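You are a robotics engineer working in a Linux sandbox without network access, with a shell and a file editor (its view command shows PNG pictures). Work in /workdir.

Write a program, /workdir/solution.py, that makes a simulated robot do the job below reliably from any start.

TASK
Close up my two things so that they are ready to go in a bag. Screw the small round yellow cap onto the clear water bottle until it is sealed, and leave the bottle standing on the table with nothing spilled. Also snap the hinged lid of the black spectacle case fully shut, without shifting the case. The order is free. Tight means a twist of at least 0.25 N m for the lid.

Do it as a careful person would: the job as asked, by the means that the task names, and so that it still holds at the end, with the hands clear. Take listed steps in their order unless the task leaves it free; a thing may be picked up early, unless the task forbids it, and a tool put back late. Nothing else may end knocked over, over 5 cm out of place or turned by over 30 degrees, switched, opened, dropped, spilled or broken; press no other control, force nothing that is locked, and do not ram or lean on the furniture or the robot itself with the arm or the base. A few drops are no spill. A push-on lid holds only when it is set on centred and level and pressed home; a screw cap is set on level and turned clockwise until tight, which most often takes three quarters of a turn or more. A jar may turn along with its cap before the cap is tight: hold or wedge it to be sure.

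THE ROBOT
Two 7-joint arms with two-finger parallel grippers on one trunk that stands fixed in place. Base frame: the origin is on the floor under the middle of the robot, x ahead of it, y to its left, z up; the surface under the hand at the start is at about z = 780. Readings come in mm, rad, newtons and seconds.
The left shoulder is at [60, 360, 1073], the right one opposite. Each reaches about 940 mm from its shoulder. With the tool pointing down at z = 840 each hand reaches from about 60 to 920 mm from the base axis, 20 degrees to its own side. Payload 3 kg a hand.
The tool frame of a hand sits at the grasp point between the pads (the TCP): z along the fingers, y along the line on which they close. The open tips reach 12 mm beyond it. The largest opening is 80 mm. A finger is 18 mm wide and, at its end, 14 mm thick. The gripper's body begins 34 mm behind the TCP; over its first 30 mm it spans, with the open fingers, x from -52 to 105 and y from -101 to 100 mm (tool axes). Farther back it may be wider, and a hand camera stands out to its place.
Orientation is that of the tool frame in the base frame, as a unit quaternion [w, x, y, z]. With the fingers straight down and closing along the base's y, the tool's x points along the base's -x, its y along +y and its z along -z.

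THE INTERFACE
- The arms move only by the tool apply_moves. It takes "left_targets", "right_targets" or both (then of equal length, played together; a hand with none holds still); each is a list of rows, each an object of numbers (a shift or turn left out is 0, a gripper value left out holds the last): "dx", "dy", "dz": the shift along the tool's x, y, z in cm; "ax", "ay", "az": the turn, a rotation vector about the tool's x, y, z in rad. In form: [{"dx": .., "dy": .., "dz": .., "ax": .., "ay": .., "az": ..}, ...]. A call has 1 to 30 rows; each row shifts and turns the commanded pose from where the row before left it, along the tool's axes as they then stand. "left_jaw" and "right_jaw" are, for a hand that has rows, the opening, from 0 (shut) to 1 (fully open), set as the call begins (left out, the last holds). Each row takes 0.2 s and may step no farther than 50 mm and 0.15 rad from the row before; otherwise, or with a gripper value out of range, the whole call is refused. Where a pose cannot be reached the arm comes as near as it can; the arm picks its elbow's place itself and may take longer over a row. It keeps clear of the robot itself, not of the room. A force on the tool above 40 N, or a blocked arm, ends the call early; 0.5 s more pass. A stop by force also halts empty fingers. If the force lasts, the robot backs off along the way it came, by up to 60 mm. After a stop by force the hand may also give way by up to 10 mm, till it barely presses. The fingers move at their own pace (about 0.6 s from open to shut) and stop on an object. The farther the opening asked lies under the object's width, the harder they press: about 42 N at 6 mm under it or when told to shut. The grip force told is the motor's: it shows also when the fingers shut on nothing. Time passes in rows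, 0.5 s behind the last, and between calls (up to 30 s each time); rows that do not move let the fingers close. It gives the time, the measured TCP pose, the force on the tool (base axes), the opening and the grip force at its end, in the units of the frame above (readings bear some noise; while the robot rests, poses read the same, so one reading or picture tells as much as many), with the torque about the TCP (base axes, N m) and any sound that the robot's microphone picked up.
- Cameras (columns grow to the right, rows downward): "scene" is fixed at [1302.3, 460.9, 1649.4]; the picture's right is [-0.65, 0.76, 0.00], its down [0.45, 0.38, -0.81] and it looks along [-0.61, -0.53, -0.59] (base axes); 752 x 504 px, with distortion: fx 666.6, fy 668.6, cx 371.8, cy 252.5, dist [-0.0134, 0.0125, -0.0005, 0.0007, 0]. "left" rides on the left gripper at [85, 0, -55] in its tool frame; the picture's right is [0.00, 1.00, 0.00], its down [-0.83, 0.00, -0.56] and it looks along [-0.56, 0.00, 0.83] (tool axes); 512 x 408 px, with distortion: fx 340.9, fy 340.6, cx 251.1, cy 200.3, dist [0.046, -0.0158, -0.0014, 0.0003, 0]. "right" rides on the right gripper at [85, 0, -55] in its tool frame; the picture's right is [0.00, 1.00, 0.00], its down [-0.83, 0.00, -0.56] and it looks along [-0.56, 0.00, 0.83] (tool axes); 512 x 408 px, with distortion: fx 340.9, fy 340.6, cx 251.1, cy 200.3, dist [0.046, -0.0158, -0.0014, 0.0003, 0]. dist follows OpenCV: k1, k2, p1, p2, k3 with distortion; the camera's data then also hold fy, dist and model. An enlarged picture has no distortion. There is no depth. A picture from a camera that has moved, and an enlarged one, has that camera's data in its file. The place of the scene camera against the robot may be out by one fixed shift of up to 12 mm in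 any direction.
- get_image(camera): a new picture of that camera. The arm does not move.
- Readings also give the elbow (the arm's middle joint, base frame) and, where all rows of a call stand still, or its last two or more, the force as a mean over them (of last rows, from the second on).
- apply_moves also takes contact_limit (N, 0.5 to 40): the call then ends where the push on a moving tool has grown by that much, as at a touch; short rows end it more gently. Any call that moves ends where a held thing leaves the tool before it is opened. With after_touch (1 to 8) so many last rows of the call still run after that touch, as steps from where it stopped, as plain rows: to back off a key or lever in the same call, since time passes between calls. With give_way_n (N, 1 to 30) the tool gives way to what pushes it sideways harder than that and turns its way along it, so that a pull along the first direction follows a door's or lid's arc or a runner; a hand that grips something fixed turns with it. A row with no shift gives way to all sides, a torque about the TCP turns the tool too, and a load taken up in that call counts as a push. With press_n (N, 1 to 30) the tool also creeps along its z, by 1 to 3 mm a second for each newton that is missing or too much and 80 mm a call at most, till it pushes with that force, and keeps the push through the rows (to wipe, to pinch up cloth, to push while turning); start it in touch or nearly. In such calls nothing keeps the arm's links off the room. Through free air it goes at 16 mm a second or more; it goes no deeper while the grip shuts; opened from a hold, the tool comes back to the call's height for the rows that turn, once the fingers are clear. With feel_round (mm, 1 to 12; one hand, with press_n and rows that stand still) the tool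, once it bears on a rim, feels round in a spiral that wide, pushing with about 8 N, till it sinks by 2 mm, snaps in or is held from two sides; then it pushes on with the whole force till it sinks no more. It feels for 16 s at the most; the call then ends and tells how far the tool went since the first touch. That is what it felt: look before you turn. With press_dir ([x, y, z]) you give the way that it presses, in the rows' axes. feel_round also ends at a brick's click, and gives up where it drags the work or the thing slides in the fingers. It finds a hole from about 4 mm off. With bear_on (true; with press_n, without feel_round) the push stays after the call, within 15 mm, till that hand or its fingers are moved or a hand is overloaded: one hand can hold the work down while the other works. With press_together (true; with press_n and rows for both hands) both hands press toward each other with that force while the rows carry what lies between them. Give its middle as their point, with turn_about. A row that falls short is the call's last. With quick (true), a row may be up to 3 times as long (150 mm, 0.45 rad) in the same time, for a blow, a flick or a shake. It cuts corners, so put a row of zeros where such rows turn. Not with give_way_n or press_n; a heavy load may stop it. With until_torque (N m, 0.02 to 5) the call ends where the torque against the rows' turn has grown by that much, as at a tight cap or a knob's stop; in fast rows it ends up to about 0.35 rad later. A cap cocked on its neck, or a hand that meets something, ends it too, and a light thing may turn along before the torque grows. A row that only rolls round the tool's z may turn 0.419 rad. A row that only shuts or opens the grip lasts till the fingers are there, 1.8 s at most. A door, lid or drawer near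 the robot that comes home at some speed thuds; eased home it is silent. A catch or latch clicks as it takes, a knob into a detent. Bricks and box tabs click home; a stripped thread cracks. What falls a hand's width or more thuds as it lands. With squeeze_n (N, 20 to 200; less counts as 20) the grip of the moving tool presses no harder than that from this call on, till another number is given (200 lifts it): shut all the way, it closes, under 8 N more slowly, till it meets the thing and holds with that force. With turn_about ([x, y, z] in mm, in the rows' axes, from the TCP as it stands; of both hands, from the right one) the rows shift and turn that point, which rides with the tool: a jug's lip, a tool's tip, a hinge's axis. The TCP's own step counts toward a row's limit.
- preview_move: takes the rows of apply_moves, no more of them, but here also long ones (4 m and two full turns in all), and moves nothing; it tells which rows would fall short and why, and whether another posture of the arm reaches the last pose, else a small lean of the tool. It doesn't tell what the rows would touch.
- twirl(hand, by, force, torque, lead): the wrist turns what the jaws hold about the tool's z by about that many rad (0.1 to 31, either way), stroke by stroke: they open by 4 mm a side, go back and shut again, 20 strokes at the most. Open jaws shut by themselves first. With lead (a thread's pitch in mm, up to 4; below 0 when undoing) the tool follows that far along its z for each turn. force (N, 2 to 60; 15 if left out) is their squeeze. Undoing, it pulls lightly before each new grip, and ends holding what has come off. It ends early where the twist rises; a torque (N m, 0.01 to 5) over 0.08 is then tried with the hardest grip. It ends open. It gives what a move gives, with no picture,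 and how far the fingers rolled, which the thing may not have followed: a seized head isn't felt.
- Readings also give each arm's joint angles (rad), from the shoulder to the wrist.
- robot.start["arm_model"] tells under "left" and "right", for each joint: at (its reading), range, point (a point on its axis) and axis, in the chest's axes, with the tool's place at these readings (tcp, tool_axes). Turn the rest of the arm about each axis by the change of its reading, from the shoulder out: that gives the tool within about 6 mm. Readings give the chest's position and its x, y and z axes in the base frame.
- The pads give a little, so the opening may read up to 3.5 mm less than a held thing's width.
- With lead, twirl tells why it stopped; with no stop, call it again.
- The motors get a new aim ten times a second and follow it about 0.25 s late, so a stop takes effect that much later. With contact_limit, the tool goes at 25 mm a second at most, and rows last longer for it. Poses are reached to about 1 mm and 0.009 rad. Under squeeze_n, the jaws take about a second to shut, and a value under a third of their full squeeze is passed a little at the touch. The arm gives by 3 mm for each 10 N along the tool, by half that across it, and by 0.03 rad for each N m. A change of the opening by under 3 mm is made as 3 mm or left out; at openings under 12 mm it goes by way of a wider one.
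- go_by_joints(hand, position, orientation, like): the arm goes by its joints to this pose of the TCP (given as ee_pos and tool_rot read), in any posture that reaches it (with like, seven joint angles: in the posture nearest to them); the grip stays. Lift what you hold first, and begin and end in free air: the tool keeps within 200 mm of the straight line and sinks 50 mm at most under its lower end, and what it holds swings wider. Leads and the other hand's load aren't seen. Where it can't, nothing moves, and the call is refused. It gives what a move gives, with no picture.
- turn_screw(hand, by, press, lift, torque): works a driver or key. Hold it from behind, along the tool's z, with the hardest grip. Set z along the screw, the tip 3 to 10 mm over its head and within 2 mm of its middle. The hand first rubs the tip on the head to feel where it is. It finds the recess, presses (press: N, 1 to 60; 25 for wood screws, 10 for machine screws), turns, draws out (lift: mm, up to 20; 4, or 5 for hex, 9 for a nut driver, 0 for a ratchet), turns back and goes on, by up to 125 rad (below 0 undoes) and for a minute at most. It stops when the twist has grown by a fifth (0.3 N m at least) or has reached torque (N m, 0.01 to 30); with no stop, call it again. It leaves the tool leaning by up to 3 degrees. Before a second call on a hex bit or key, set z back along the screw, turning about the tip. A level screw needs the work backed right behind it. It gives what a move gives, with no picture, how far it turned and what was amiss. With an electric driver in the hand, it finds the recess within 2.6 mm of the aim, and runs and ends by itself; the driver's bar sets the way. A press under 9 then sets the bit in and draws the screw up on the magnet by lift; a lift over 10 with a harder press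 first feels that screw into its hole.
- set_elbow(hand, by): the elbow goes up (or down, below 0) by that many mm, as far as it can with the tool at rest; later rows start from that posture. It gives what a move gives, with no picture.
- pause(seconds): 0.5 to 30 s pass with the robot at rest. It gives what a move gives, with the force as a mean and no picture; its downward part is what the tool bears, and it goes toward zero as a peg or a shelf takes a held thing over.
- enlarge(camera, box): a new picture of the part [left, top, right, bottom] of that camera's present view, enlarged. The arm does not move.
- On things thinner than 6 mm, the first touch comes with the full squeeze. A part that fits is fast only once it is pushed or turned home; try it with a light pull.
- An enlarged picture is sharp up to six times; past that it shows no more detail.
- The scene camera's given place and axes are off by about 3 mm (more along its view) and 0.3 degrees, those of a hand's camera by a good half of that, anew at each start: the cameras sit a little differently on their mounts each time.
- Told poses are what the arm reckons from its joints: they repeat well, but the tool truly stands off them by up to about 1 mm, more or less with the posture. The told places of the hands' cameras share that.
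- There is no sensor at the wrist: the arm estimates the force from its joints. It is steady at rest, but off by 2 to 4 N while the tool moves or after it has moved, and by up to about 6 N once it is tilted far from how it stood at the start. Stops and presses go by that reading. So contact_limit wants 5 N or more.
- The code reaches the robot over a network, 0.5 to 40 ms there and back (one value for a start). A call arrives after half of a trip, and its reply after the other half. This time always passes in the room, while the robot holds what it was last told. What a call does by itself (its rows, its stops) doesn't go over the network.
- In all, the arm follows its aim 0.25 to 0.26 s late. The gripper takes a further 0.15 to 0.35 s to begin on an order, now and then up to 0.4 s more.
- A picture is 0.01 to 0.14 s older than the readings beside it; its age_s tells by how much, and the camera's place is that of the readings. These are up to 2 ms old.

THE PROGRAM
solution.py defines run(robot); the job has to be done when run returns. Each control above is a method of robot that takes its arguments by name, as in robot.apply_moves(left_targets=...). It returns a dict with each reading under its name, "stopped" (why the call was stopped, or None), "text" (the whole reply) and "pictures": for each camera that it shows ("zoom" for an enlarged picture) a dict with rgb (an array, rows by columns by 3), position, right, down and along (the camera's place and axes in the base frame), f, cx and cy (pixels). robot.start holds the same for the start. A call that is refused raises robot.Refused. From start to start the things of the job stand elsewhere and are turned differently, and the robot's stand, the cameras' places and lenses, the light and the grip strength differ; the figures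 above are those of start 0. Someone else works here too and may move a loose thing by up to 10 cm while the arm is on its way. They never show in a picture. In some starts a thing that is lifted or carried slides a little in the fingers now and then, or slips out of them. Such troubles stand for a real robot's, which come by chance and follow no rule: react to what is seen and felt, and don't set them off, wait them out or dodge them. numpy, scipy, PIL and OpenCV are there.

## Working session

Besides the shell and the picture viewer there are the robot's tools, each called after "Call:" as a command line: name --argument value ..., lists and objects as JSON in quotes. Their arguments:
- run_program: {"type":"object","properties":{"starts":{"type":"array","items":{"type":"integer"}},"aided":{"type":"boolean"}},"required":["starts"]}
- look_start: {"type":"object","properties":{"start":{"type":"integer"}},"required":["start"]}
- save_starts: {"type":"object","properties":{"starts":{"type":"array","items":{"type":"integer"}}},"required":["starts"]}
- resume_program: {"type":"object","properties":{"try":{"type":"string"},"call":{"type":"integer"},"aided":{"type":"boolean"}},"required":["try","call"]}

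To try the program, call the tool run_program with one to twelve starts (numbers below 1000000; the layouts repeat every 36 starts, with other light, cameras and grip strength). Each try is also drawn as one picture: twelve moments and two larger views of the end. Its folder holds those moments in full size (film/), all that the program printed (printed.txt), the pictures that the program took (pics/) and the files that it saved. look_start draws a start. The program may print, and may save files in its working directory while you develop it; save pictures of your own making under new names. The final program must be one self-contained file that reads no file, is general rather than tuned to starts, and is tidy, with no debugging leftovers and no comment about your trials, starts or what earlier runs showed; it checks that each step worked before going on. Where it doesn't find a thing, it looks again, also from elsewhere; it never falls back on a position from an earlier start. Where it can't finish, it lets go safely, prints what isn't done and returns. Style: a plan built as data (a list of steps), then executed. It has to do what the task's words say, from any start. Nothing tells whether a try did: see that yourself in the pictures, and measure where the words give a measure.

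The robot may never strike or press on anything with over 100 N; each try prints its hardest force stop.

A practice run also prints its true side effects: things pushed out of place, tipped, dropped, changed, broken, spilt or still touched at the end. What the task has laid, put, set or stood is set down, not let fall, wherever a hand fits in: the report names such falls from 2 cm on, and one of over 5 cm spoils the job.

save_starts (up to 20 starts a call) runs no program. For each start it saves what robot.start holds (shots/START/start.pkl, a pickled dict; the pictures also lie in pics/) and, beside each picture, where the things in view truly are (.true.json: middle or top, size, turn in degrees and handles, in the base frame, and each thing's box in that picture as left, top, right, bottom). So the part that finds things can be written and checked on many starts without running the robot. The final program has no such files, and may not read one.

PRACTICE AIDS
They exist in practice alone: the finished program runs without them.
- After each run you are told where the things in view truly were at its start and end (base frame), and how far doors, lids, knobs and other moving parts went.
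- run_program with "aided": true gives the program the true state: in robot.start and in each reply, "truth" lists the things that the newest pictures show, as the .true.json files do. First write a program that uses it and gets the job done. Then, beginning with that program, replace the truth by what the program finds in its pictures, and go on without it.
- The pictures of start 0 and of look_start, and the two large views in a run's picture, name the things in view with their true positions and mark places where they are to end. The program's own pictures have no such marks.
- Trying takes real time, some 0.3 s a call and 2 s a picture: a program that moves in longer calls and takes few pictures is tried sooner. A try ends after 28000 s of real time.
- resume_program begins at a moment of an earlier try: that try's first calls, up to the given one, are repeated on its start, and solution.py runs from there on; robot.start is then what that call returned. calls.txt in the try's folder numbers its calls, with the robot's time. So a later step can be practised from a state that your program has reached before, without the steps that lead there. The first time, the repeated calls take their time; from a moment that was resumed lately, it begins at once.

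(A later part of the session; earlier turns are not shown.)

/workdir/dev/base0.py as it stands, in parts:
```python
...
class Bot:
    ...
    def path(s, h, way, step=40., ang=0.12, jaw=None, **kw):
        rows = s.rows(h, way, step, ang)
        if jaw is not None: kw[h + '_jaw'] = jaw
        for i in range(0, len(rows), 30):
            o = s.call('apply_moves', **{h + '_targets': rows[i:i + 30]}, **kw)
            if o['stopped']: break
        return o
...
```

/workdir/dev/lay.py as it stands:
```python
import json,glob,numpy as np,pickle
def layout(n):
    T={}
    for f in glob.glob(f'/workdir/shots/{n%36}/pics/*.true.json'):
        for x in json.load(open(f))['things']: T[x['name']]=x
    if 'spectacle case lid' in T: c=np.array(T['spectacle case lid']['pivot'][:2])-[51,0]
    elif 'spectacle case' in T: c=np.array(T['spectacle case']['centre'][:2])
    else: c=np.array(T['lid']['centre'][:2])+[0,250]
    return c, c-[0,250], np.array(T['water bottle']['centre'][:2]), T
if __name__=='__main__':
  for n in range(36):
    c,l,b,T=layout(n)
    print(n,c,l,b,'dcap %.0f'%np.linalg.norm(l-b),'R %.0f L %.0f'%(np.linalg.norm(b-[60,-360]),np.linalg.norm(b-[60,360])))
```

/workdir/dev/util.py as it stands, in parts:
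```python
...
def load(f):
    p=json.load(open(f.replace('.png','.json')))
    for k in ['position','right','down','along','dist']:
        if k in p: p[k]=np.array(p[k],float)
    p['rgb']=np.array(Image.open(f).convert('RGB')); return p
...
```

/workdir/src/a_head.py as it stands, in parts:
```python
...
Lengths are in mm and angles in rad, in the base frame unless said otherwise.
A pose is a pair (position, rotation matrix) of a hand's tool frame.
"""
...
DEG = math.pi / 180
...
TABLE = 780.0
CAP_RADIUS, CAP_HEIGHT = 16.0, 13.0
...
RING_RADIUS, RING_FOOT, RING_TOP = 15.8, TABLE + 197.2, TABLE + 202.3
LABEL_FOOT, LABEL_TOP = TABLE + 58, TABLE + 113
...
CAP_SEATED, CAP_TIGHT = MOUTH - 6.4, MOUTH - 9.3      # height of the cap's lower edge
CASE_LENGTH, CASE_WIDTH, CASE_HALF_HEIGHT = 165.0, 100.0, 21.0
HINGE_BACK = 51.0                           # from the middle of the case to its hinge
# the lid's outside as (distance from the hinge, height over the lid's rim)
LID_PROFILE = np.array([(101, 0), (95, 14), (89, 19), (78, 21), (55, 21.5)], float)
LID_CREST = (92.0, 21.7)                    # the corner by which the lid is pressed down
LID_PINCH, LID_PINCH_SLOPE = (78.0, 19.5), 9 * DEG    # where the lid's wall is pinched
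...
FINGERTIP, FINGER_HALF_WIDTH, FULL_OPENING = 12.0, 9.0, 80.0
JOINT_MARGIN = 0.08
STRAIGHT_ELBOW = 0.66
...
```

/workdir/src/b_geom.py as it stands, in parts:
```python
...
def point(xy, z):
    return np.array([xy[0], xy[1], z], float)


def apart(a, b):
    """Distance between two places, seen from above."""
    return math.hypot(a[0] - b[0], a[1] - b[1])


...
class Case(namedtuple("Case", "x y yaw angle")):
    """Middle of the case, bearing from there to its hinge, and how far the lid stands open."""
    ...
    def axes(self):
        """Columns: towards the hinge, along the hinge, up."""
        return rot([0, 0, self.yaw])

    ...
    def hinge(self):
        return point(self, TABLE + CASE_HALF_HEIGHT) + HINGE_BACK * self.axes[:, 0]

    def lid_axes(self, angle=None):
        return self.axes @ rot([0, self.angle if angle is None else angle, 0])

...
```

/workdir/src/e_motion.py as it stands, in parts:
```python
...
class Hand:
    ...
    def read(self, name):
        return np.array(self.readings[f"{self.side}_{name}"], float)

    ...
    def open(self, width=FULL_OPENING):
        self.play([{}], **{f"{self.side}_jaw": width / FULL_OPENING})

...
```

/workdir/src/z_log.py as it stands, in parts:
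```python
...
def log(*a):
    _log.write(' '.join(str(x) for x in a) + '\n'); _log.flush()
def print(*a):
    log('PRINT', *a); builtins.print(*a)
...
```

View /workdir/m0.png

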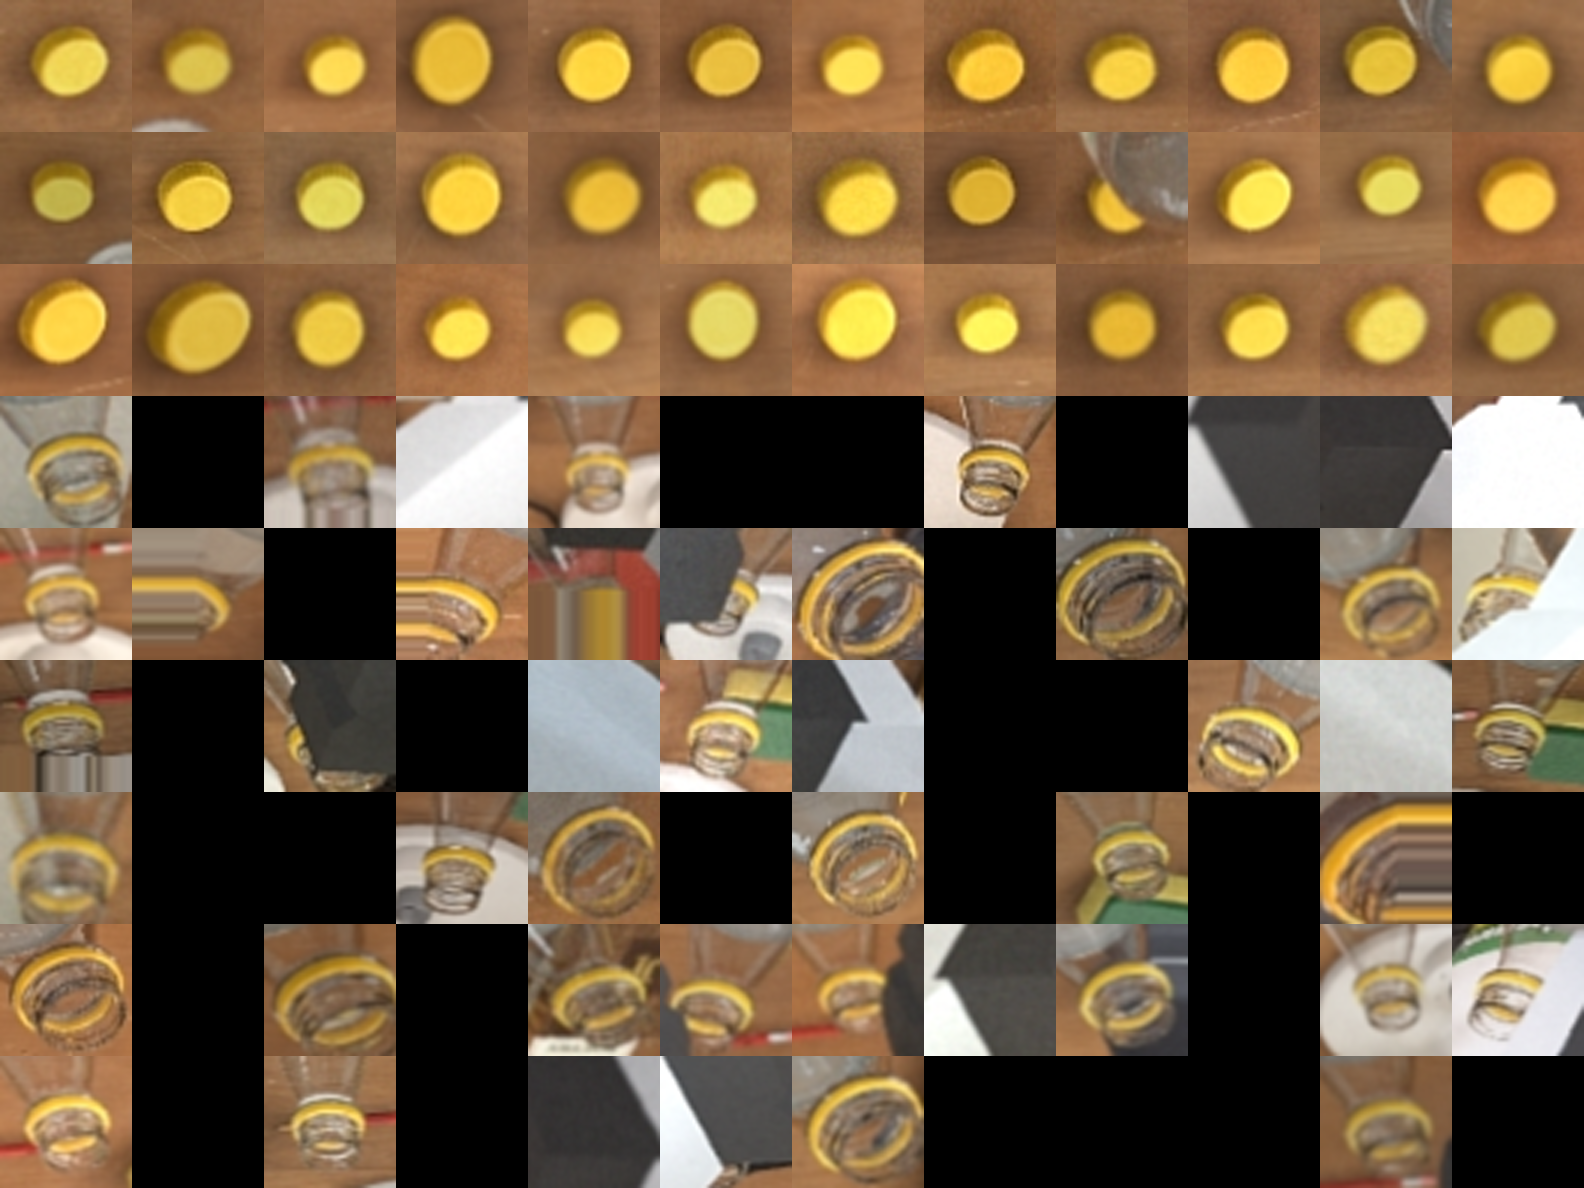

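View /workdir/m1.png

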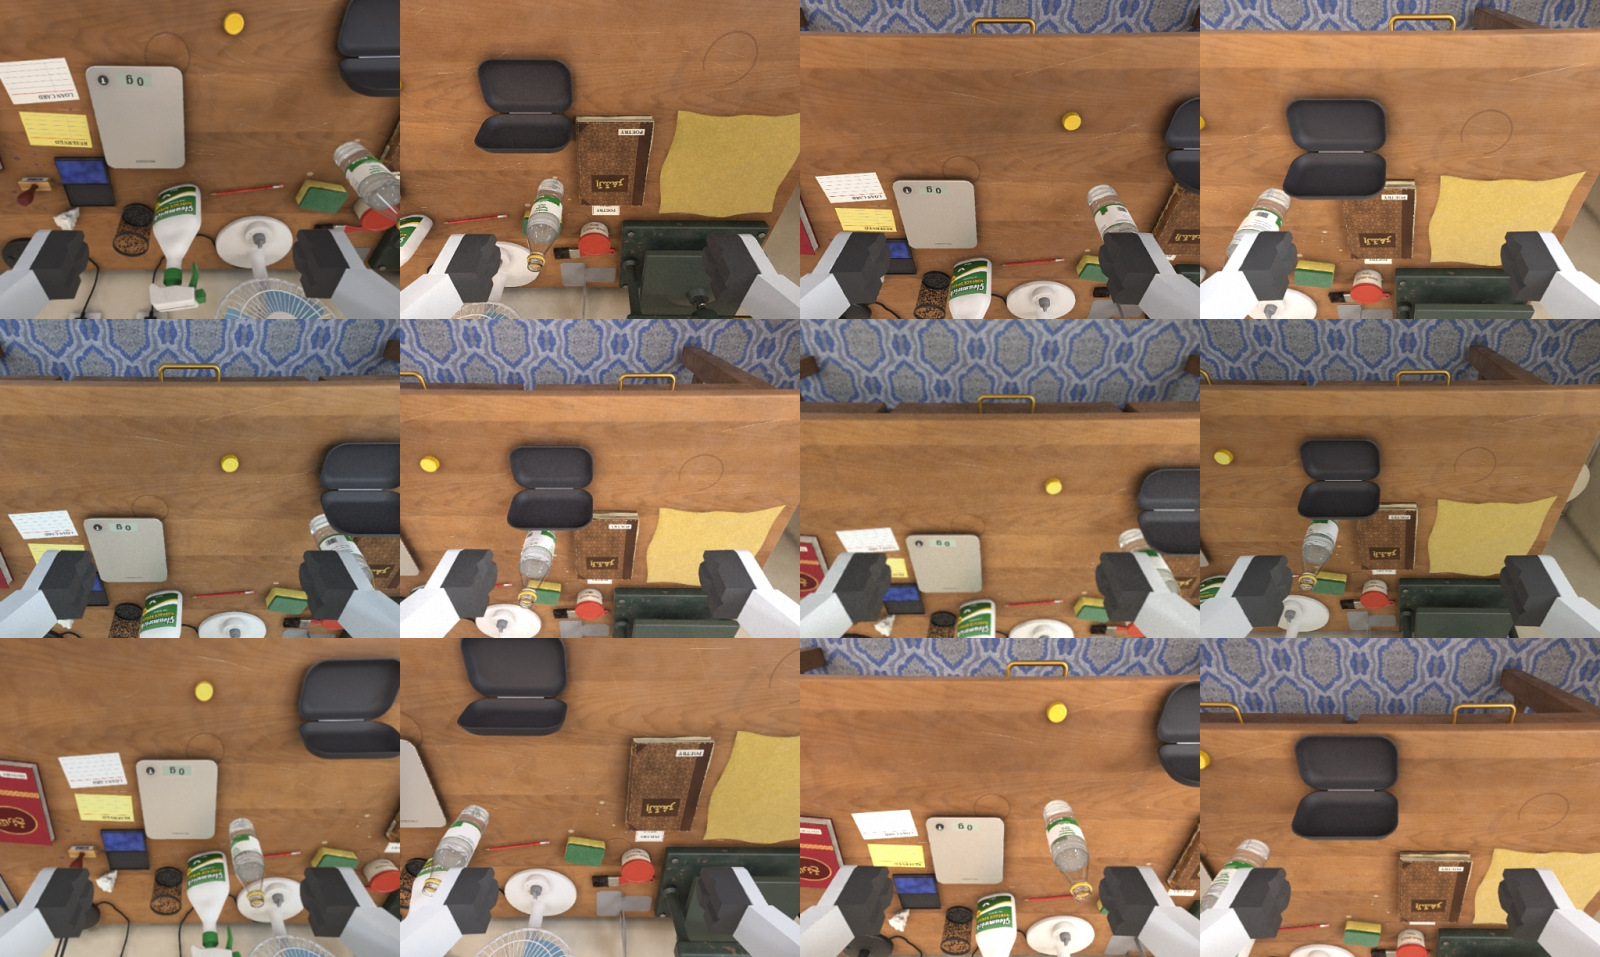

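```bash
cd /workdir/src; cat > d_vision.py <<'E'
# ---------------------------------------------------------------- pictures

WOOD = np.array([165.0, 112.0, 72.0], np.float32)       # every picture is balanced to this desk colour
DESK_X, DESK_Y = (340.0, 1100.0), (-620.0, 620.0)       # the part of the desk that is searched


def ramp(values, zero, one):
    return np.clip((values - zero) / (one - zero), 0, 1)


def white_balance(picture):
    """Gains that bring the desk's wood in this picture to WOOD."""
    rgb = picture["rgb"].reshape(-1, 3).astype(np.float32) + 1
    r, g, b = rgb.T
    woody = (r > 1.15 * g) & (r < 2 * g) & (g > 1.15 * b) & (g < 2.3 * b) & (r > 60)
    return WOOD / np.median(rgb[woody], axis=0) if woody.mean() > 0.03 else np.ones(3, np.float32)


def desk_grid(cell, height):
    x, y = np.meshgrid(np.arange(*DESK_X, cell), np.arange(*DESK_Y, cell), indexing="ij")
    return np.stack([x, y, np.full_like(x, height)], axis=-1)


class View:
    """A picture, its camera, and maps of what its pixels look like."""

    def __init__(self, picture, gains, screens=()):
        self.position = np.array(picture["position"], float)
        self.axes = np.array([picture[k] for k in ("right", "down", "along")], float)
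        self.focal = np.array([picture["f"], picture.get("fy", picture["f"])], float)
        self.centre = np.array([picture["cx"], picture["cy"]], float)
        self.distortion = picture.get("dist")
        self.rgb = cv2.GaussianBlur(picture["rgb"].astype(np.float32), (0, 0), 0.6) * gains.astype(np.float32)
        self.clear = np.ones(self.rgb.shape[:2], np.float32)        # 0 where the robot is in the way
        for corners in screens:
            if self.depth(corners).min() > 15:
                cv2.fillConvexPoly(self.clear, np.round(self.hull(corners)).astype(np.int32), 0)
        r, g, b = np.moveaxis(self.rgb, -1, 0)
        total = r + g + b + 20
        wood_hue = (WOOD[1] - WOOD[2]) / (WOOD[0] - WOOD[2])
        warmth, light = (r - b) / (r + b + 12), total / (WOOD.sum() + 20)
        self.maps = {
            "yellow": ramp((g - b - wood_hue * (r - b) - 3 * np.maximum(0, g - r)) / total, 0.01, 0.11),
            "black": ramp(np.abs(warmth), 0.34, 0.14) * ramp(light, 1.05, 0.75),
            "label": np.maximum(ramp(warmth, 0.25, 0.12) * ramp(light, 0.8, 1.1), ramp((g - r) / total, 0.02, 0.08)),
        }

    def depth(self, points):
        return (points - self.position) @ self.axes[2]

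    def scale(self, place):
        """Pixels to a mm at this place."""
        return self.focal[0] / max(self.depth(place), 20.0)

    def project(self, points):
        local = (points - self.position) @ self.axes.T
        xy = local[..., :2] / np.maximum(local[..., 2:], 1.0)
        if self.distortion is not None:
            k1, k2, p1, p2, k3 = self.distortion
            x, y = np.clip(xy[..., 0], -1, 1), np.clip(xy[..., 1], -1, 1)
            r2 = x * x + y * y
            radial = r2 * (k1 + r2 * (k2 + r2 * k3))
            xy = xy + np.stack([x * radial + 2 * p1 * x * y + p2 * (r2 + 2 * x * x),
                                y * radial + 2 * p2 * x * y + p1 * (r2 + 2 * y * y)], axis=-1)
        return np.clip(xy * self.focal + self.centre, -5000, 5000)

    def on_level(self, pixel, height):
        """About where a pixel's ray meets a level plane."""
        ray = np.append((pixel - self.centre) / self.focal, 1) @ self.axes
        return self.position + ray * (height - self.position[2]) / min(ray[2], -0.05)

    def hull(self, points):
        return cv2.convexHull(self.project(points).astype(np.float32))[:, 0].astype(float)

    @staticmethod
    def sample(image, pixels):
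        """The image at pixels of shape (rows, columns, 2); zero outside it."""
        return cv2.remap(image, pixels.astype(np.float32), None, cv2.INTER_LINEAR)

    def shows(self, points):
        """The share of these points that nothing of the robot hides and that lie in the picture."""
        return float(self.sample(self.clear, self.project(points)[None]).mean())


# ---------------------------------------------------------------- fitting outlines to pictures

def circle(radius, height, count=24):
    turn = np.linspace(0, 2 * math.pi, count, endpoint=False)
    return np.stack([radius * np.cos(turn), radius * np.sin(turn), np.full(count, height)], axis=1)


def drum(radius, height):
    return np.vstack([circle(radius, 0), circle(radius, height)])


def half_case():
    """Points on one half of the case as (towards the hinge, along it, over the rim), from the hinge."""
    turn = (np.arange(20) // 5 + np.arange(20) % 5 / 4) * math.pi / 2
    corner = np.sign(np.stack([np.cos(turn[2::5]), np.sin(turn[2::5])], 1)).repeat(5, axis=0)
    rim = corner * (np.array([CASE_WIDTH, CASE_LENGTH]) / 2 - CASE_CORNER)
    outward = np.stack([np.cos(turn), np.sin(turn)], 1)
    return np.vstack([np.column_stack([rim + (CASE_CORNER - inset) * outward - [HINGE_BACK, 0], np.full(20, over)])
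                      for inset, over in CASE_PROFILE])


CAP_POINTS, RING_POINTS = drum(CAP_RADIUS, CAP_HEIGHT), drum(RING_RADIUS, RING_TOP - RING_FOOT)
CAPPED_POINTS = drum(CAP_RADIUS, CAP_TIGHT + CAP_HEIGHT - RING_FOOT)
HALF_CASE = half_case()


def case_solids(values):
    case = Case(*values)
    return [case.hinge + HALF_CASE * [1, 1, -1] @ case.axes.T, case.hinge + HALF_CASE @ case.lid_axes().T]


def outline(view, solids, count=64):
    """Points round the joint outline of convex solids, with their outward normals and spacing."""
    hulls = [view.hull(points) for points in solids]
    sides = [np.roll(hull, -1, axis=0) - hull for hull in hulls]
    lengths = [np.linalg.norm(side, axis=1) + 1e-9 for side in sides]
    normals = [side[:, ::-1] * [1, -1] / length[:, None] for side, length in zip(sides, lengths)]
    parts = []
    for i, (hull, side, length) in enumerate(zip(hulls, sides, lengths)):
        ends = np.cumsum(length)
        along = (np.arange(count) + 0.5) * ends[-1] / count
        k = np.searchsorted(ends, along)
        at = hull[k] + side[k] * (1 - (ends[k] - along) / length[k])[:, None]
        share = np.ones(count)
        for j in range(len(hulls)):
            if j != i:
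                share *= ramp((at @ normals[j].T - (hulls[j] * normals[j]).sum(1)).max(axis=1), 0, 3)
        parts.append((at, normals[i][k], share * ends[-1] / count))
    return [np.concatenate(column) for column in zip(*parts)]


def edge_evidence(view, colour, solids, reach):
    """For each point of the outline: how the colour falls across it, and its length in view and in all."""
    at, normal, length = outline(view, solids)
    offsets = np.array([-1, -0.5, -0.2, 0.2, 0.5, 1])[:, None, None]
    pixels = at + offsets * max(reach * view.scale(solids[0][0]), 2.0) * normal
    across = view.sample(view.maps[colour], pixels)
    return across[:3] - across[:2:-1], length * view.sample(view.clear, pixels).min(axis=0), length


Sighting = namedtuple("Sighting", "values quality seen")


def judge(views, colour, solids, reach, least=0.3):
    """The share of the visible outline that is a true edge, and the best share of it that is visible."""
    good = visible = seen = 0.0
    for view in views:
        falls, in_view, length = edge_evidence(view, colour, solids, reach)
        good += in_view @ (falls.max(axis=0) > least) / length.sum()
        visible += in_view.sum() / length.sum()
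        seen = max(seen, in_view.sum() / length.sum())
    return good / max(visible, 1e-6), seen


def fit(views, colour, solids_for, start, units, reaches):
    """Moves a model until its outline lies on the edge of the colour; units tell what counts as a mm."""
    values, units = np.array(start, float), np.array(units, float)
    for reach in reaches:
        def loss(change):
            solids = solids_for(values + change * units)
            evidence = (edge_evidence(view, colour, solids, reach) for view in views)
            return -sum(falls.mean(axis=0) @ in_view / length.sum() for falls, in_view, length in evidence)
        simplex = np.vstack([np.zeros(len(values)), 0.7 * reach * np.eye(len(values))])
        best = minimize(loss, simplex[0], method="Nelder-Mead",
                        options=dict(initial_simplex=simplex, xatol=0.04 * reach, fatol=1, maxfev=220))
        values = values + best.x * units
    return Sighting(values, *judge(views, colour, solids_for(values), reaches[-1]))


def fit_round(views, points, place, reaches=(4, 1.5)):
    """Fits an upright yellow drum whose foot is near this place, at that height."""
    found = fit(views, "yellow", lambda xy: [points + point(xy, place[2])], place[:2], (1, 1), reaches)
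    return found._replace(values=point(found.values, place[2]))


def fit_case(views, case, reaches=(9, 3)):
    found = fit(views, "black", case_solids, case, (1, 1, 0.8 * DEG, 0.8 * DEG), reaches)
    return found._replace(values=Case(*found.values))


def peaks(score, grid, count, least):
    """The places of the highest peaks of a map."""
    rows, columns = np.nonzero((score >= cv2.dilate(score, np.ones((13, 13)))) & (score > least))
    return [grid[rows[i], columns[i]] for i in np.argsort(-score[rows, columns])[:count]]


def band_mean(image, inner, outer):
    """Mean of a map with cells of 2 mm over a band round each cell."""
    radius = 2 * np.hypot(*np.mgrid[-18:19, -18:19])
    band = ((radius >= inner) & (radius <= outer)).astype(np.float32)
    return cv2.filter2D(image, -1, band / band.sum())


def cap_guesses(view):
    """Places on the desk with a yellow patch of the cap's size."""
    grid = desk_grid(2.0, TABLE + CAP_HEIGHT / 2)
    yellow = view.sample(view.maps["yellow"] * view.clear, view.project(grid))
    score = band_mean(yellow, 0, 15) - 2 * band_mean(yellow, 26, 34)
    return [point(p, TABLE) for p in peaks(score, grid, 3, 0.3)]


def bottle_guesses(view, capped):
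    """Places with a yellow ring, or cap, at the height of the neck and a label under it."""
    grid = desk_grid(2.0, RING_TOP + (4 if capped else -2))
    yellow = view.sample(view.maps["yellow"] * view.clear, view.project(grid))
    score = band_mean(yellow, 0 if capped else 13, 18) - band_mean(yellow, 24, 32)
    ranked = []
    for place in peaks(score, grid, 12, 0.05):
        label = np.vstack([circle(20, z) for z in np.linspace(LABEL_FOOT, LABEL_TOP, 4)]) + point(place, 0)
        under = view.sample(view.maps["label"], view.project(label)[None]).mean()
        ranked.append((-under, point(place, RING_FOOT)))
    return [place for _, place in sorted(ranked, key=lambda entry: entry[0])[:6]]


def case_guesses(view):
    """Poses of the case whose outline best covers a black patch in the picture."""
    black = cv2.morphologyEx((view.maps["black"] * view.clear > 0.5).astype(np.uint8), cv2.MORPH_CLOSE, np.ones((3, 3)))
    count, labels, stats, centres = cv2.connectedComponentsWithStats(cv2.morphologyEx(black, cv2.MORPH_OPEN, np.ones((7, 7))))
    ranked = []
    for patch in range(1, count):
        middle = view.on_level(centres[patch], TABLE + 35)
        area = stats[patch, cv2.CC_STAT_AREA] / view.scale(middle) ** 2 / (CASE_LENGTH * CASE_WIDTH)
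        if not (0.4 < area < 3 and DESK_X[0] < middle[0] < DESK_X[1] and DESK_Y[0] < middle[1] < DESK_Y[1]):
            continue
        for yaw in range(-180, 180, 20):
            for angle in (0, 50, 100):
                case = Case(middle[0], middle[1], yaw * DEG, angle * DEG)
                for _ in range(3):
                    drawn, tried = np.zeros_like(black), case
                    for points in case_solids(case):
                        cv2.fillConvexPoly(drawn, np.round(view.hull(points)).astype(np.int32), 1)
                    drawn[view.clear == 0] = 0
                    m = cv2.moments(drawn, True)
                    off = middle - view.on_level(np.array([m["m10"], m["m01"]]) / max(m["m00"], 1), TABLE + 35)
                    case = case._replace(x=case.x + off[0], y=case.y + off[1])
                shared = np.count_nonzero(labels[drawn > 0] == patch)
                ranked.append((shared / (m["m00"] + stats[patch, cv2.CC_STAT_AREA] - shared), tried))
    return [case for overlap, case in sorted(ranked, reverse=True)[:4] if overlap > 0.55]


E
python - <<'E'
s=open('/workdir/src/a_head.py').read()
a=s.index("# the lid's outside as"); b=s.index('LID_CREST')
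s=s[:a]+'''CASE_CORNER = 32.0
CASE_PROFILE = [(0, 0), (6, 14), (12, 19), (23, 21)]  # each half as (inset from its rim, height over it)
# places on the lid as (distance from the hinge, height over the lid's rim)
'''+s[b:]
open('/workdir/src/a_head.py','w').write(s)
E
cat > e_motion_add.txt <<'E'
E
rm e_motion_add.txt
cat > ../dev/vlib.py <<'E'
import sys,pickle,time,json,glob; sys.path.insert(0,'/workdir/dev')
from lay import layout
from util import load
from PIL import Image
for f in ['a_head','b_geom','c_kin','d_vision']: exec(open(f'/workdir/src/{f}.py').read())
np.set_printoptions(precision=1, suppress=True, linewidth=200)
def draw(view,solids,im=None,k=2,col=(0,255,0)):
    if im is None: im=cv2.resize(np.clip(view.rgb*(0.6+0.4*view.clear[...,None]),0,255).astype(np.uint8),None,fx=k,fy=k,interpolation=cv2.INTER_CUBIC)
    at,n,l=outline(view,solids)
    for p,w in zip(at,l):
        if w>0: cv2.circle(im,(int((p[0]+.5)*k),int((p[1]+.5)*k)),1,col,-1)
    return im
def finger_screens(pose,width):
    out=[]
    for side in (1,-1):
        for near,far in (((13,-1,16),(-12,-1,19)),((-12,-1,19),(-40,6,36))):
            out.append(np.array([pose[0]+pose[1]@[x,side*(width/2+y),z] for z,a,b in (near,far) for y in (a,b) for x in (-11,11)]))
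    return out
E
cat > /tmp/v.py <<'E'
exec(open('/workdir/dev/vlib.py').read())
tiles=[]
for n in range(36):
    c,cap,b,T=layout(n); s=pickle.load(open(f'/workdir/shots/{n}/start.pkl','rb')); t=time.time()
    V=[]
    for h in ('left','right'):
        pose=(np.array(s[h+'_ee_pos']),Rotation.from_quat(np.roll(s[h+'_tool_rot'],-1)).as_matrix())
        V.append(View(s['pictures'][h],white_balance(s['pictures'][h]),finger_screens(pose,80)))
    C=sorted([fit_case(V,g) for v in V for g in case_guesses(v)],key=lambda f:-f.quality)
    t1=time.time()-t
    K=sorted([fit_round([v],CAP_POINTS,g) for v in V for g in cap_guesses(v)],key=lambda f:-f.quality)
    B=sorted([fit_round([v],RING_POINTS,g) for v in V for g in bottle_guesses(v,False)],key=lambda f:-f.quality)
    ok=lambda L,p,d:[f for f in L if apart(f.values,p)<d]; no=lambda L,p,d:max([f.quality for f in L if apart(f.values,p)>=d and f.seen>.6]+[0])
    o=''
    if C: f=C[0]; o+='case %s %.1f %.1f q%.2f (%.2f)'%(np.array(f.values[:2])-c,f.values.yaw/DEG,f.values.angle/DEG,f.quality,no(C,c,15))
    for nm,L,p in (('cap',K,cap),('ring',B,b)):
        g=ok(L,p,8); o+=' | %s %s (%.2f)'%(nm,'%s q%.2f'%(g[0].values[:2]-p,g[0].quality) if g else 'miss vis %.1f'%max(v.shows((RING_POINTS+point(p,RING_FOOT)) if nm=='ring' else CAP_POINTS+point(p,780)) for v in V),no(L,p,8))
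    print(n,o,'%.1f %.1f'%(t1,time.time()-t))
    if n in (5,14,29): tiles.append(draw(V[0],case_solids(C[0].values)))
Image.fromarray(np.hstack([t[100:816,:800] if i<2 else t[:716,:400] for i,t in enumerate(tiles)])).save('/workdir/m0.png')
E
python /tmp/v.py
```

```text
0 case [0.3 0.4] -0.1 100.4 q0.97 (0.32) | cap [-1.5  1.6] q1.00 (0.83) | ring [-1.1  2.2] q0.69 (0.56) 0.4 0.6
1 case [-1.6 -0.3] 0.5 99.9 q0.89 (0.36) | cap [-2.  -0.4] q1.00 (0.00) | ring [-1.6 -0.3] q0.52 (0.55) 0.7 0.9
2 case [ 0.5 -2.2] 0.0 101.7 q0.83 (0.41) | cap [0.8 3.1] q1.00 (0.80) | ring [3.1 1.8] q0.50 (0.72) 0.8 1.0
3 case [1.4 3.6] 0.4 99.6 q0.81 (0.35) | cap [-1.6 -4.3] q1.00 (0.53) | ring [1.5 2.6] q0.66 (0.39) 0.7 0.9
4 case [-0.2 -0.1] 0.4 100.1 q0.92 (0.43) | cap [-0.   0.6] q1.00 (0.00) | ring miss vis 0.4 (0.56) 0.8 1.0
5 case [0.2 1.1] 0.2 100.9 q0.96 (0.33) | cap [-1.7 -0.7] q1.00 (0.62) | ring miss vis 0.0 (0.52) 0.7 0.9
6 case [-1.5 -1.1] 0.5 100.3 q0.87 (0.31) | cap [-0.8 -2. ] q1.00 (0.64) | ring [ 0.6 -2. ] q0.69 (0.56) 0.7 0.9
7 case [ 2.7 -1.6] 0.0 101.5 q0.81 (0.21) | cap [ 3.9 -4.4] q1.00 (0.39) | ring [ 4.5 -3. ] q0.80 (0.52) 0.4 0.7
8 case [-3.8  1. ] -0.1 101.9 q0.78 (0.35) | cap [1.8 0.3] q1.00 (0.00) | ring miss vis 0.0 (0.58) 0.8 1.1
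9 case [-5.3 -1.3] 0.1 103.8 q0.74 (0.35) | cap [ 0.7 -0.3] q1.00 (0.58) | ring [-4. -1.] q1.00 (0.48) 0.7 0.9
10 case [-5.9  1.8] 0.5 98.9 q0.78 (0.37) | cap [-2.4 -2.8] q1.00 (0.00) | ring [-2.6 -3.3] q0.61 (0.50) 0.8 1.0
11 case [1.3 0.8] -0.2 100.0 q0.93 (0.33) | cap [-0.1  1.8] q1.00 (0.00) | ring [1.8 0.3] q0.70 (0.55) 0.8 1.0
12 case [1.6 0.3] 0.3 100.3 q0.81 (0.35) | cap [-3.4 -1.9] q1.00 (0.00) | ring [-6.4 -2.6] q0.67 (0.44) 0.7 0.9
13 case [-0.2 -3.2] -0.4 99.4 q0.95 (0.36) | cap [-0.2 -1.5] q1.00 (0.00) | ring miss vis 0.0 (0.47) 0.7 0.9
14 case [-0.4  1. ] -0.2 101.3 q0.92 (0.14) | cap [-0.8  2.7] q1.00 (0.58) | ring [-0.1  1.6] q0.64 (0.52) 0.8 1.0
15 case [-0.7  0. ] -0.3 100.4 q0.93 (0.34) | cap [-0.7 -0.2] q1.00 (0.62) | ring miss vis 0.0 (0.53) 0.7 0.9
16 case [4.7 0.7] 0.1 100.5 q0.74 (0.49) | cap [-0.1  4.1] q1.00 (0.77) | ring [4.2 0.5] q0.80 (0.53) 0.9 1.1
17 case [-2.2 -2. ] 0.2 101.3 q0.92 (0.39) | cap [-1.7 -3.5] q1.00 (0.00) | ring [-0.4 -0.6] q0.73 (0.61) 0.8 1.0
18 case [-0.6 -0.8] 0.2 100.8 q0.93 (0.33) | cap [ 0.5 -2.5] q1.00 (0.00) | ring [ 1.6 -0.2] q0.66 (0.47) 0.7 0.9
19 case [-1.5  0.4] -0.7 100.4 q0.84 (0.32) | cap [-2.8 -4.2] q1.00 (0.77) | ring [ 1.5 -1.2] q0.53 (0.50) 0.7 0.9
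20 case [-0.4 -2.6] 0.4 100.1 q0.92 (0.35) | cap [ 0.3 -3.2] q1.00 (0.59) | ring [-0.4 -0.5] q0.53 (0.45) 0.7 0.9
21 case [ 3.2 -0.9] 0.3 102.7 q0.97 (0.00) | cap [ 4.4 -4.1] q1.00 (0.00) | ring [-1.   0.2] q0.55 (0.52) 0.5 0.7
22 case [-3.2 -0.4] -0.0 99.6 q0.79 (0.33) | cap [-2.6 -0.1] q1.00 (0.23) | ring [-7.9  1.3] q0.53 (0.56) 0.7 0.9
23 case [1.6 0.8] 0.1 99.7 q0.86 (0.46) | cap [ 3.9 -0.2] q1.00 (0.53) | ring [-0.3  0.3] q0.84 (0.53) 0.7 0.9
24 case [-2.6 -3.2] -0.1 102.8 q0.97 (0.00) | cap [-1.4 -4.7] q1.00 (0.64) | ring [-2.8 -2. ] q0.84 (0.42) 0.5 0.7
25 case [-3.9 -0.8] -0.2 101.4 q0.96 (0.00) | cap [-2.9 -1. ] q1.00 (0.33) | ring [0.1 0.2] q0.79 (0.48) 0.5 0.7
26 case [-0.2 -3.1] -0.0 101.3 q0.87 (0.36) | cap [ 0.5 -0.4] q1.00 (0.69) | ring [-0.4 -0.4] q0.68 (0.50) 0.7 0.9
27 case [ 3.2 -4.1] -0.5 99.2 q0.85 (0.36) | cap [ 4.3 -5.8] q1.00 (0.45) | ring [-3.8 -4. ] q0.81 (0.67) 0.8 1.0
28 case [-0.2  2.1] -0.4 100.1 q0.86 (0.19) | cap [ 0.2 -1.2] q1.00 (0.00) | ring [-0.9  1.6] q0.83 (0.70) 0.8 1.0
29 case [-4.9 -1.9] 0.3 104.9 q0.68 (0.32) | cap [-3.6 -1.4] q1.00 (0.70) | ring [-6.5 -0.3] q0.47 (0.52) 0.7 1.0
30 case [-4.  -0.6] 0.2 100.5 q0.96 (0.42) | cap [-3.7 -0.7] q1.00 (0.42) | ring [-5.2 -1.6] q0.73 (0.55) 0.7 0.9
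31 case [-3.9 -3.1] 0.4 100.1 q0.92 (0.37) | cap [-3.3 -1.7] q1.00 (0.72) | ring [-4.8 -1.4] q0.48 (0.61) 0.7 0.9
32 case [ 1.1 -0.3] 0.7 101.4 q0.74 (0.37) | cap [-1.9  0.4] q1.00 (0.77) | ring miss vis 0.0 (0.58) 0.7 0.9
33 case [-1.5 -0.4] 0.4 100.7 q0.94 (0.38) | cap [ 0.5 -2.2] q1.00 (0.78) | ring [-1.5 -0.4] q0.69 (0.52) 0.7 1.0
34 case [ 0.2 -1.6] -0.2 102.2 q0.95 (0.00) | cap [ 0.1 -4.6] q1.00 (0.00) | ring miss vis 0.0 (0.53) 0.5 0.7
35 case [-3. -1.] 0.2 100.7 q0.93 (0.00) | cap [-2.1 -1.3] q1.00 (0.00) | ring [-1.3 -1.1] q0.70 (0.53) 0.5 0.7
```

View /workdir/m0.png

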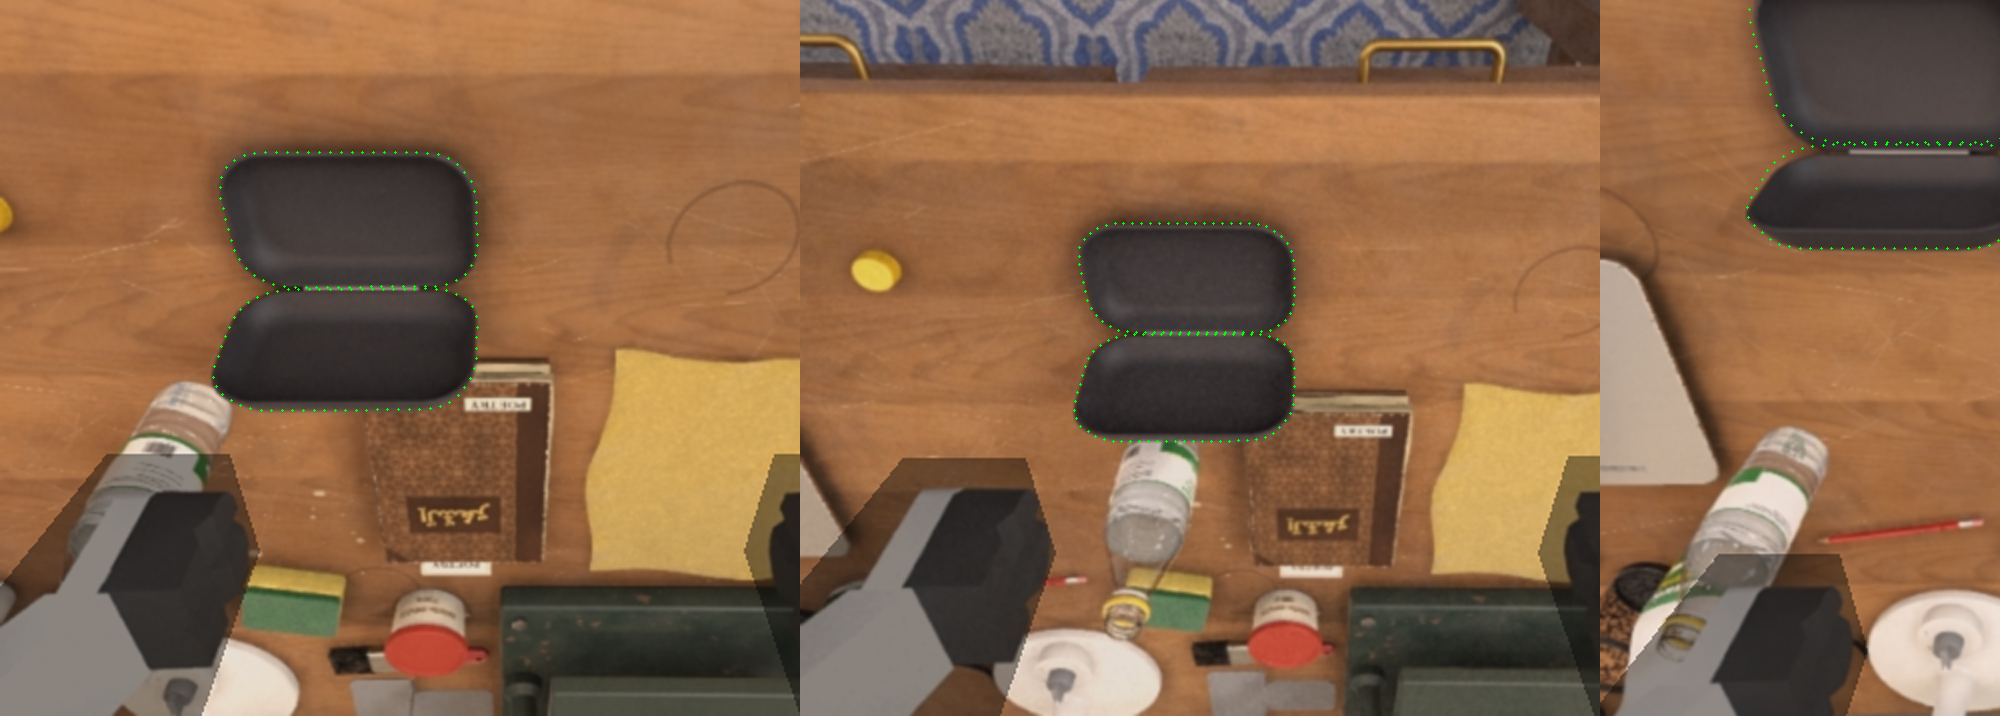

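```bash
cd /workdir; cat > /tmp/f.py <<'E'
exec(open('/workdir/dev/vlib.py').read())
T=[]
for n,h in ((5,'left'),(14,'right'),(16,'right'),(9,'left')):
    p=load(f'/workdir/shots/{n}/pics/000_{h}.png')
    # resample to a nominal pinhole camera
    u,v=np.meshgrid(np.arange(0,140,.3),np.arange(275,408,.3))
    ray=np.stack([(u-256)/340,(v-204)/340,np.ones_like(u)],-1)@np.array([p['right'],p['down'],p['along']])
    V=View(p,np.ones(3)); im=V.sample(p['rgb'],V.project(V.position+100*ray)).copy()
    for x in range(0,140,20): im[::4,int(x/.3)]=(0,255,255); cv2.putText(im,str(x),(int(x/.3),12),0,.4,(255,0,0))
    for y in range(280,408,20): im[int((y-275)/.3),::4]=(0,255,255); cv2.putText(im,str(y),(0,int((y-275)/.3)),0,.4,(255,0,0))
    T.append(im)
Image.fromarray(np.hstack(T)).save('/workdir/m0.png')
E
python /tmp/f.py
```

```text
(no output)
```

View /workdir/m0.png

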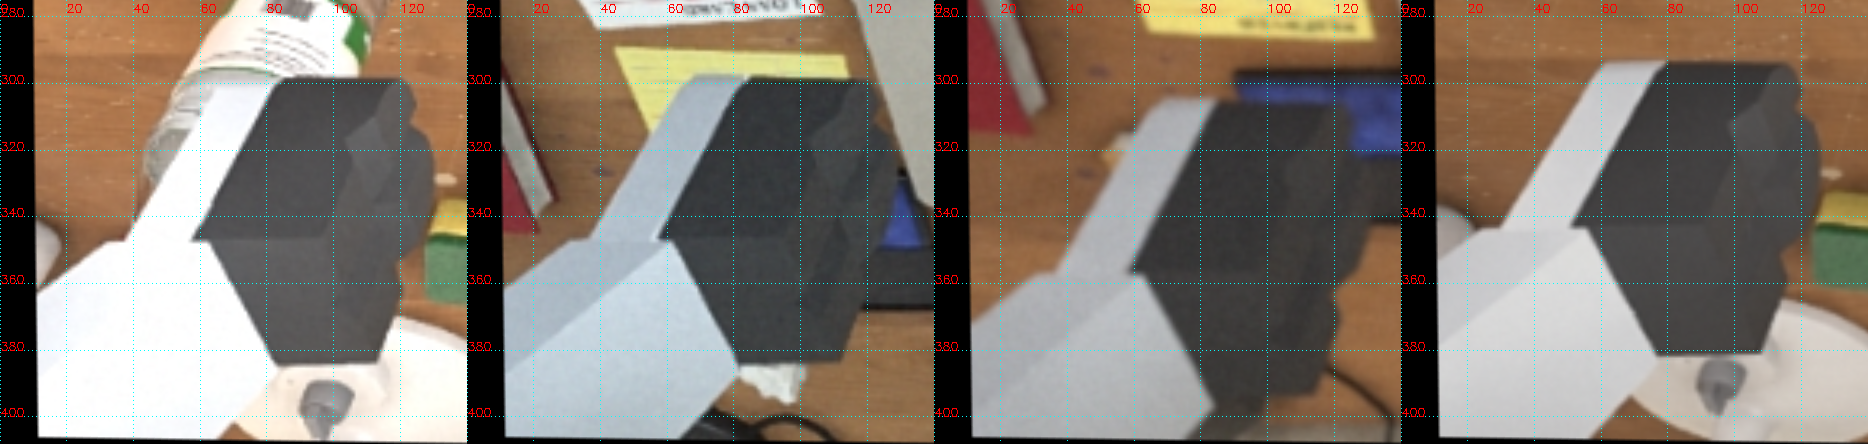

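```bash
cd /workdir/src; python - <<'E'
s=open('d_vision.py').read()
s=s.replace('''    def __init__(self, picture, gains, screens=()):
        self.position = np.array(picture["position"], float)
''','''    def __init__(self, picture, gains, shift=0.0, screens=()):
        self.position = np.array(picture["position"], float) + shift
''')
s=s.replace('''# ---------------------------------------------------------------- fitting outlines to pictures
''','''def finger_screens(pose, width):
    """The corners of the four convex pieces that enclose a hand's fingers."""
    sections = [(13, -1, 16), (-10, -1, 17), (-40, 6, 36)]      # z, and from where to where outside the gap
    return [np.array([pose[0] + pose[1] @ [x, side * (width / 2 + y), z]
                      for z, *span in pair for y in span for x in (-10, 10)])
            for side in (1, -1) for pair in zip(sections, sections[1:])]


def mount_error(view, pose, width):
    """How far a hand's camera sits off its told place, in the tool frame: seen from the seams of its pads."""
    seam = np.vstack([np.linspace(a, b, 6) for a, b in PAD_SEAMS]) + [0, width / 2, 0]
    sides = np.array([np.vstack([(seam + [0, across, 0]) * [1, side, 1] for side in (1, -1)]) for across in (0.6, -0.6)])
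    light = np.log(cv2.GaussianBlur(view.rgb.sum(axis=2), (0, 0), 1.5) + 30)
    error = np.zeros(3)
    for step in (1.0, 0.15):
        tries = error + step * np.mgrid[-8:9, -8:9, -8:9].reshape(3, -1).T
        pale, dark = (view.sample(light, view.project(pose[0] + (points - tries[:, None]) @ pose[1].T)) for points in sides)
        error = tries[np.argmax((pale - dark).mean(axis=1) - (pale - dark).std(axis=1) / 2)]
    return error


# ---------------------------------------------------------------- fitting outlines to pictures
''')
open('d_vision.py','w').write(s)
s=open('a_head.py').read()
s=s.replace('''JOINT_MARGIN =''','''# two edges where a finger meets its dark pad, in the tool frame, with y counted from the pad's face
PAD_SEAMS = [((9.0, 8.7, 7.5), (9.0, 8.7, -3.5)), ((6.0, 7.8, -5.2), (-4.0, 7.8, -5.2))]
JOINT_MARGIN =''')
open('a_head.py','w').write(s)
s=open('../dev/vlib.py').read(); s=s[:s.index('def finger_screens')]
s+='''def start_views(n,cal=True):
    s=pickle.load(open(f'/workdir/shots/{n}/start.pkl','rb')); V=[];E=[]
    for h in ('left','right'):
        pose=(np.array(s[h+'_ee_pos']),Rotation.from_quat(np.roll(s[h+'_tool_rot'],-1)).as_matrix())
        p=s['pictures'][h]; g=white_balance(p); e=mount_error(View(p,g),pose,s[h+'_width']); E.append(e)
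        V.append(View(p,g,pose[1]@e*cal,finger_screens(pose,80)))
    return V,E
'''
open('../dev/vlib.py','w').write(s)
E
cat > /tmp/v.py <<'E'
exec(open('/workdir/dev/vlib.py').read())
np.set_printoptions(precision=2)
for cal in (False,True):
  EE=[];K=[];C=[];B=[]
  for n in range(36):
    c,cap,b,T=layout(n); V,E=start_views(n,cal); EE+=E
    f=fit_round([V[1]],CAP_POINTS,point(cap,780)); K.append(f.values[:2]-cap)
    f=fit_case([V[0]],Case(c[0],c[1],0,100*DEG)); C.append(np.array(f.values)/[1,1,DEG,DEG]-[*c,0,100])
    for v in V:
        f=fit_round([v],RING_POINTS,point(b,RING_FOOT))
        if f.seen>.9: B.append(f.values[:2]-b)
  for nm,A in (('mount',EE),('cap',K),('case',C),('ring',B)): A=np.array(A); print(cal,nm,'mean',A.mean(0),'sd',A.std(0),'max',abs(A).max(0))
E
python /tmp/v.py
```

```text
False mount mean [-1.18  0.13  1.47] sd [1.49 1.14 1.59] max [5.55 3.15 6.  ]
False cap mean [-0.93 -0.44] sd [1.82 1.68] max [6.89 4.35]
False case mean [-0.67 -0.63  0.13  0.88] sd [2.46 1.94 0.23 0.98] max [6.18 4.58 0.5  2.79]
False ring mean [ 0.1  -0.31] sd [5.06 1.46] max [20.66  3.32]
True mount mean [-1.18  0.13  1.47] sd [1.49 1.14 1.59] max [5.55 3.15 6.  ]
True cap mean [-0.18 -0.73] sd [1.17 0.8 ] max [3.11 2.07]
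True case mean [-0.77  0.07  0.21  0.07] sd [1.54 1.   0.23 0.62] max [3.77 2.25 0.76 1.74]
True ring mean [-1.59 -0.72] sd [1.94 0.92] max [5.8 2.1]
```

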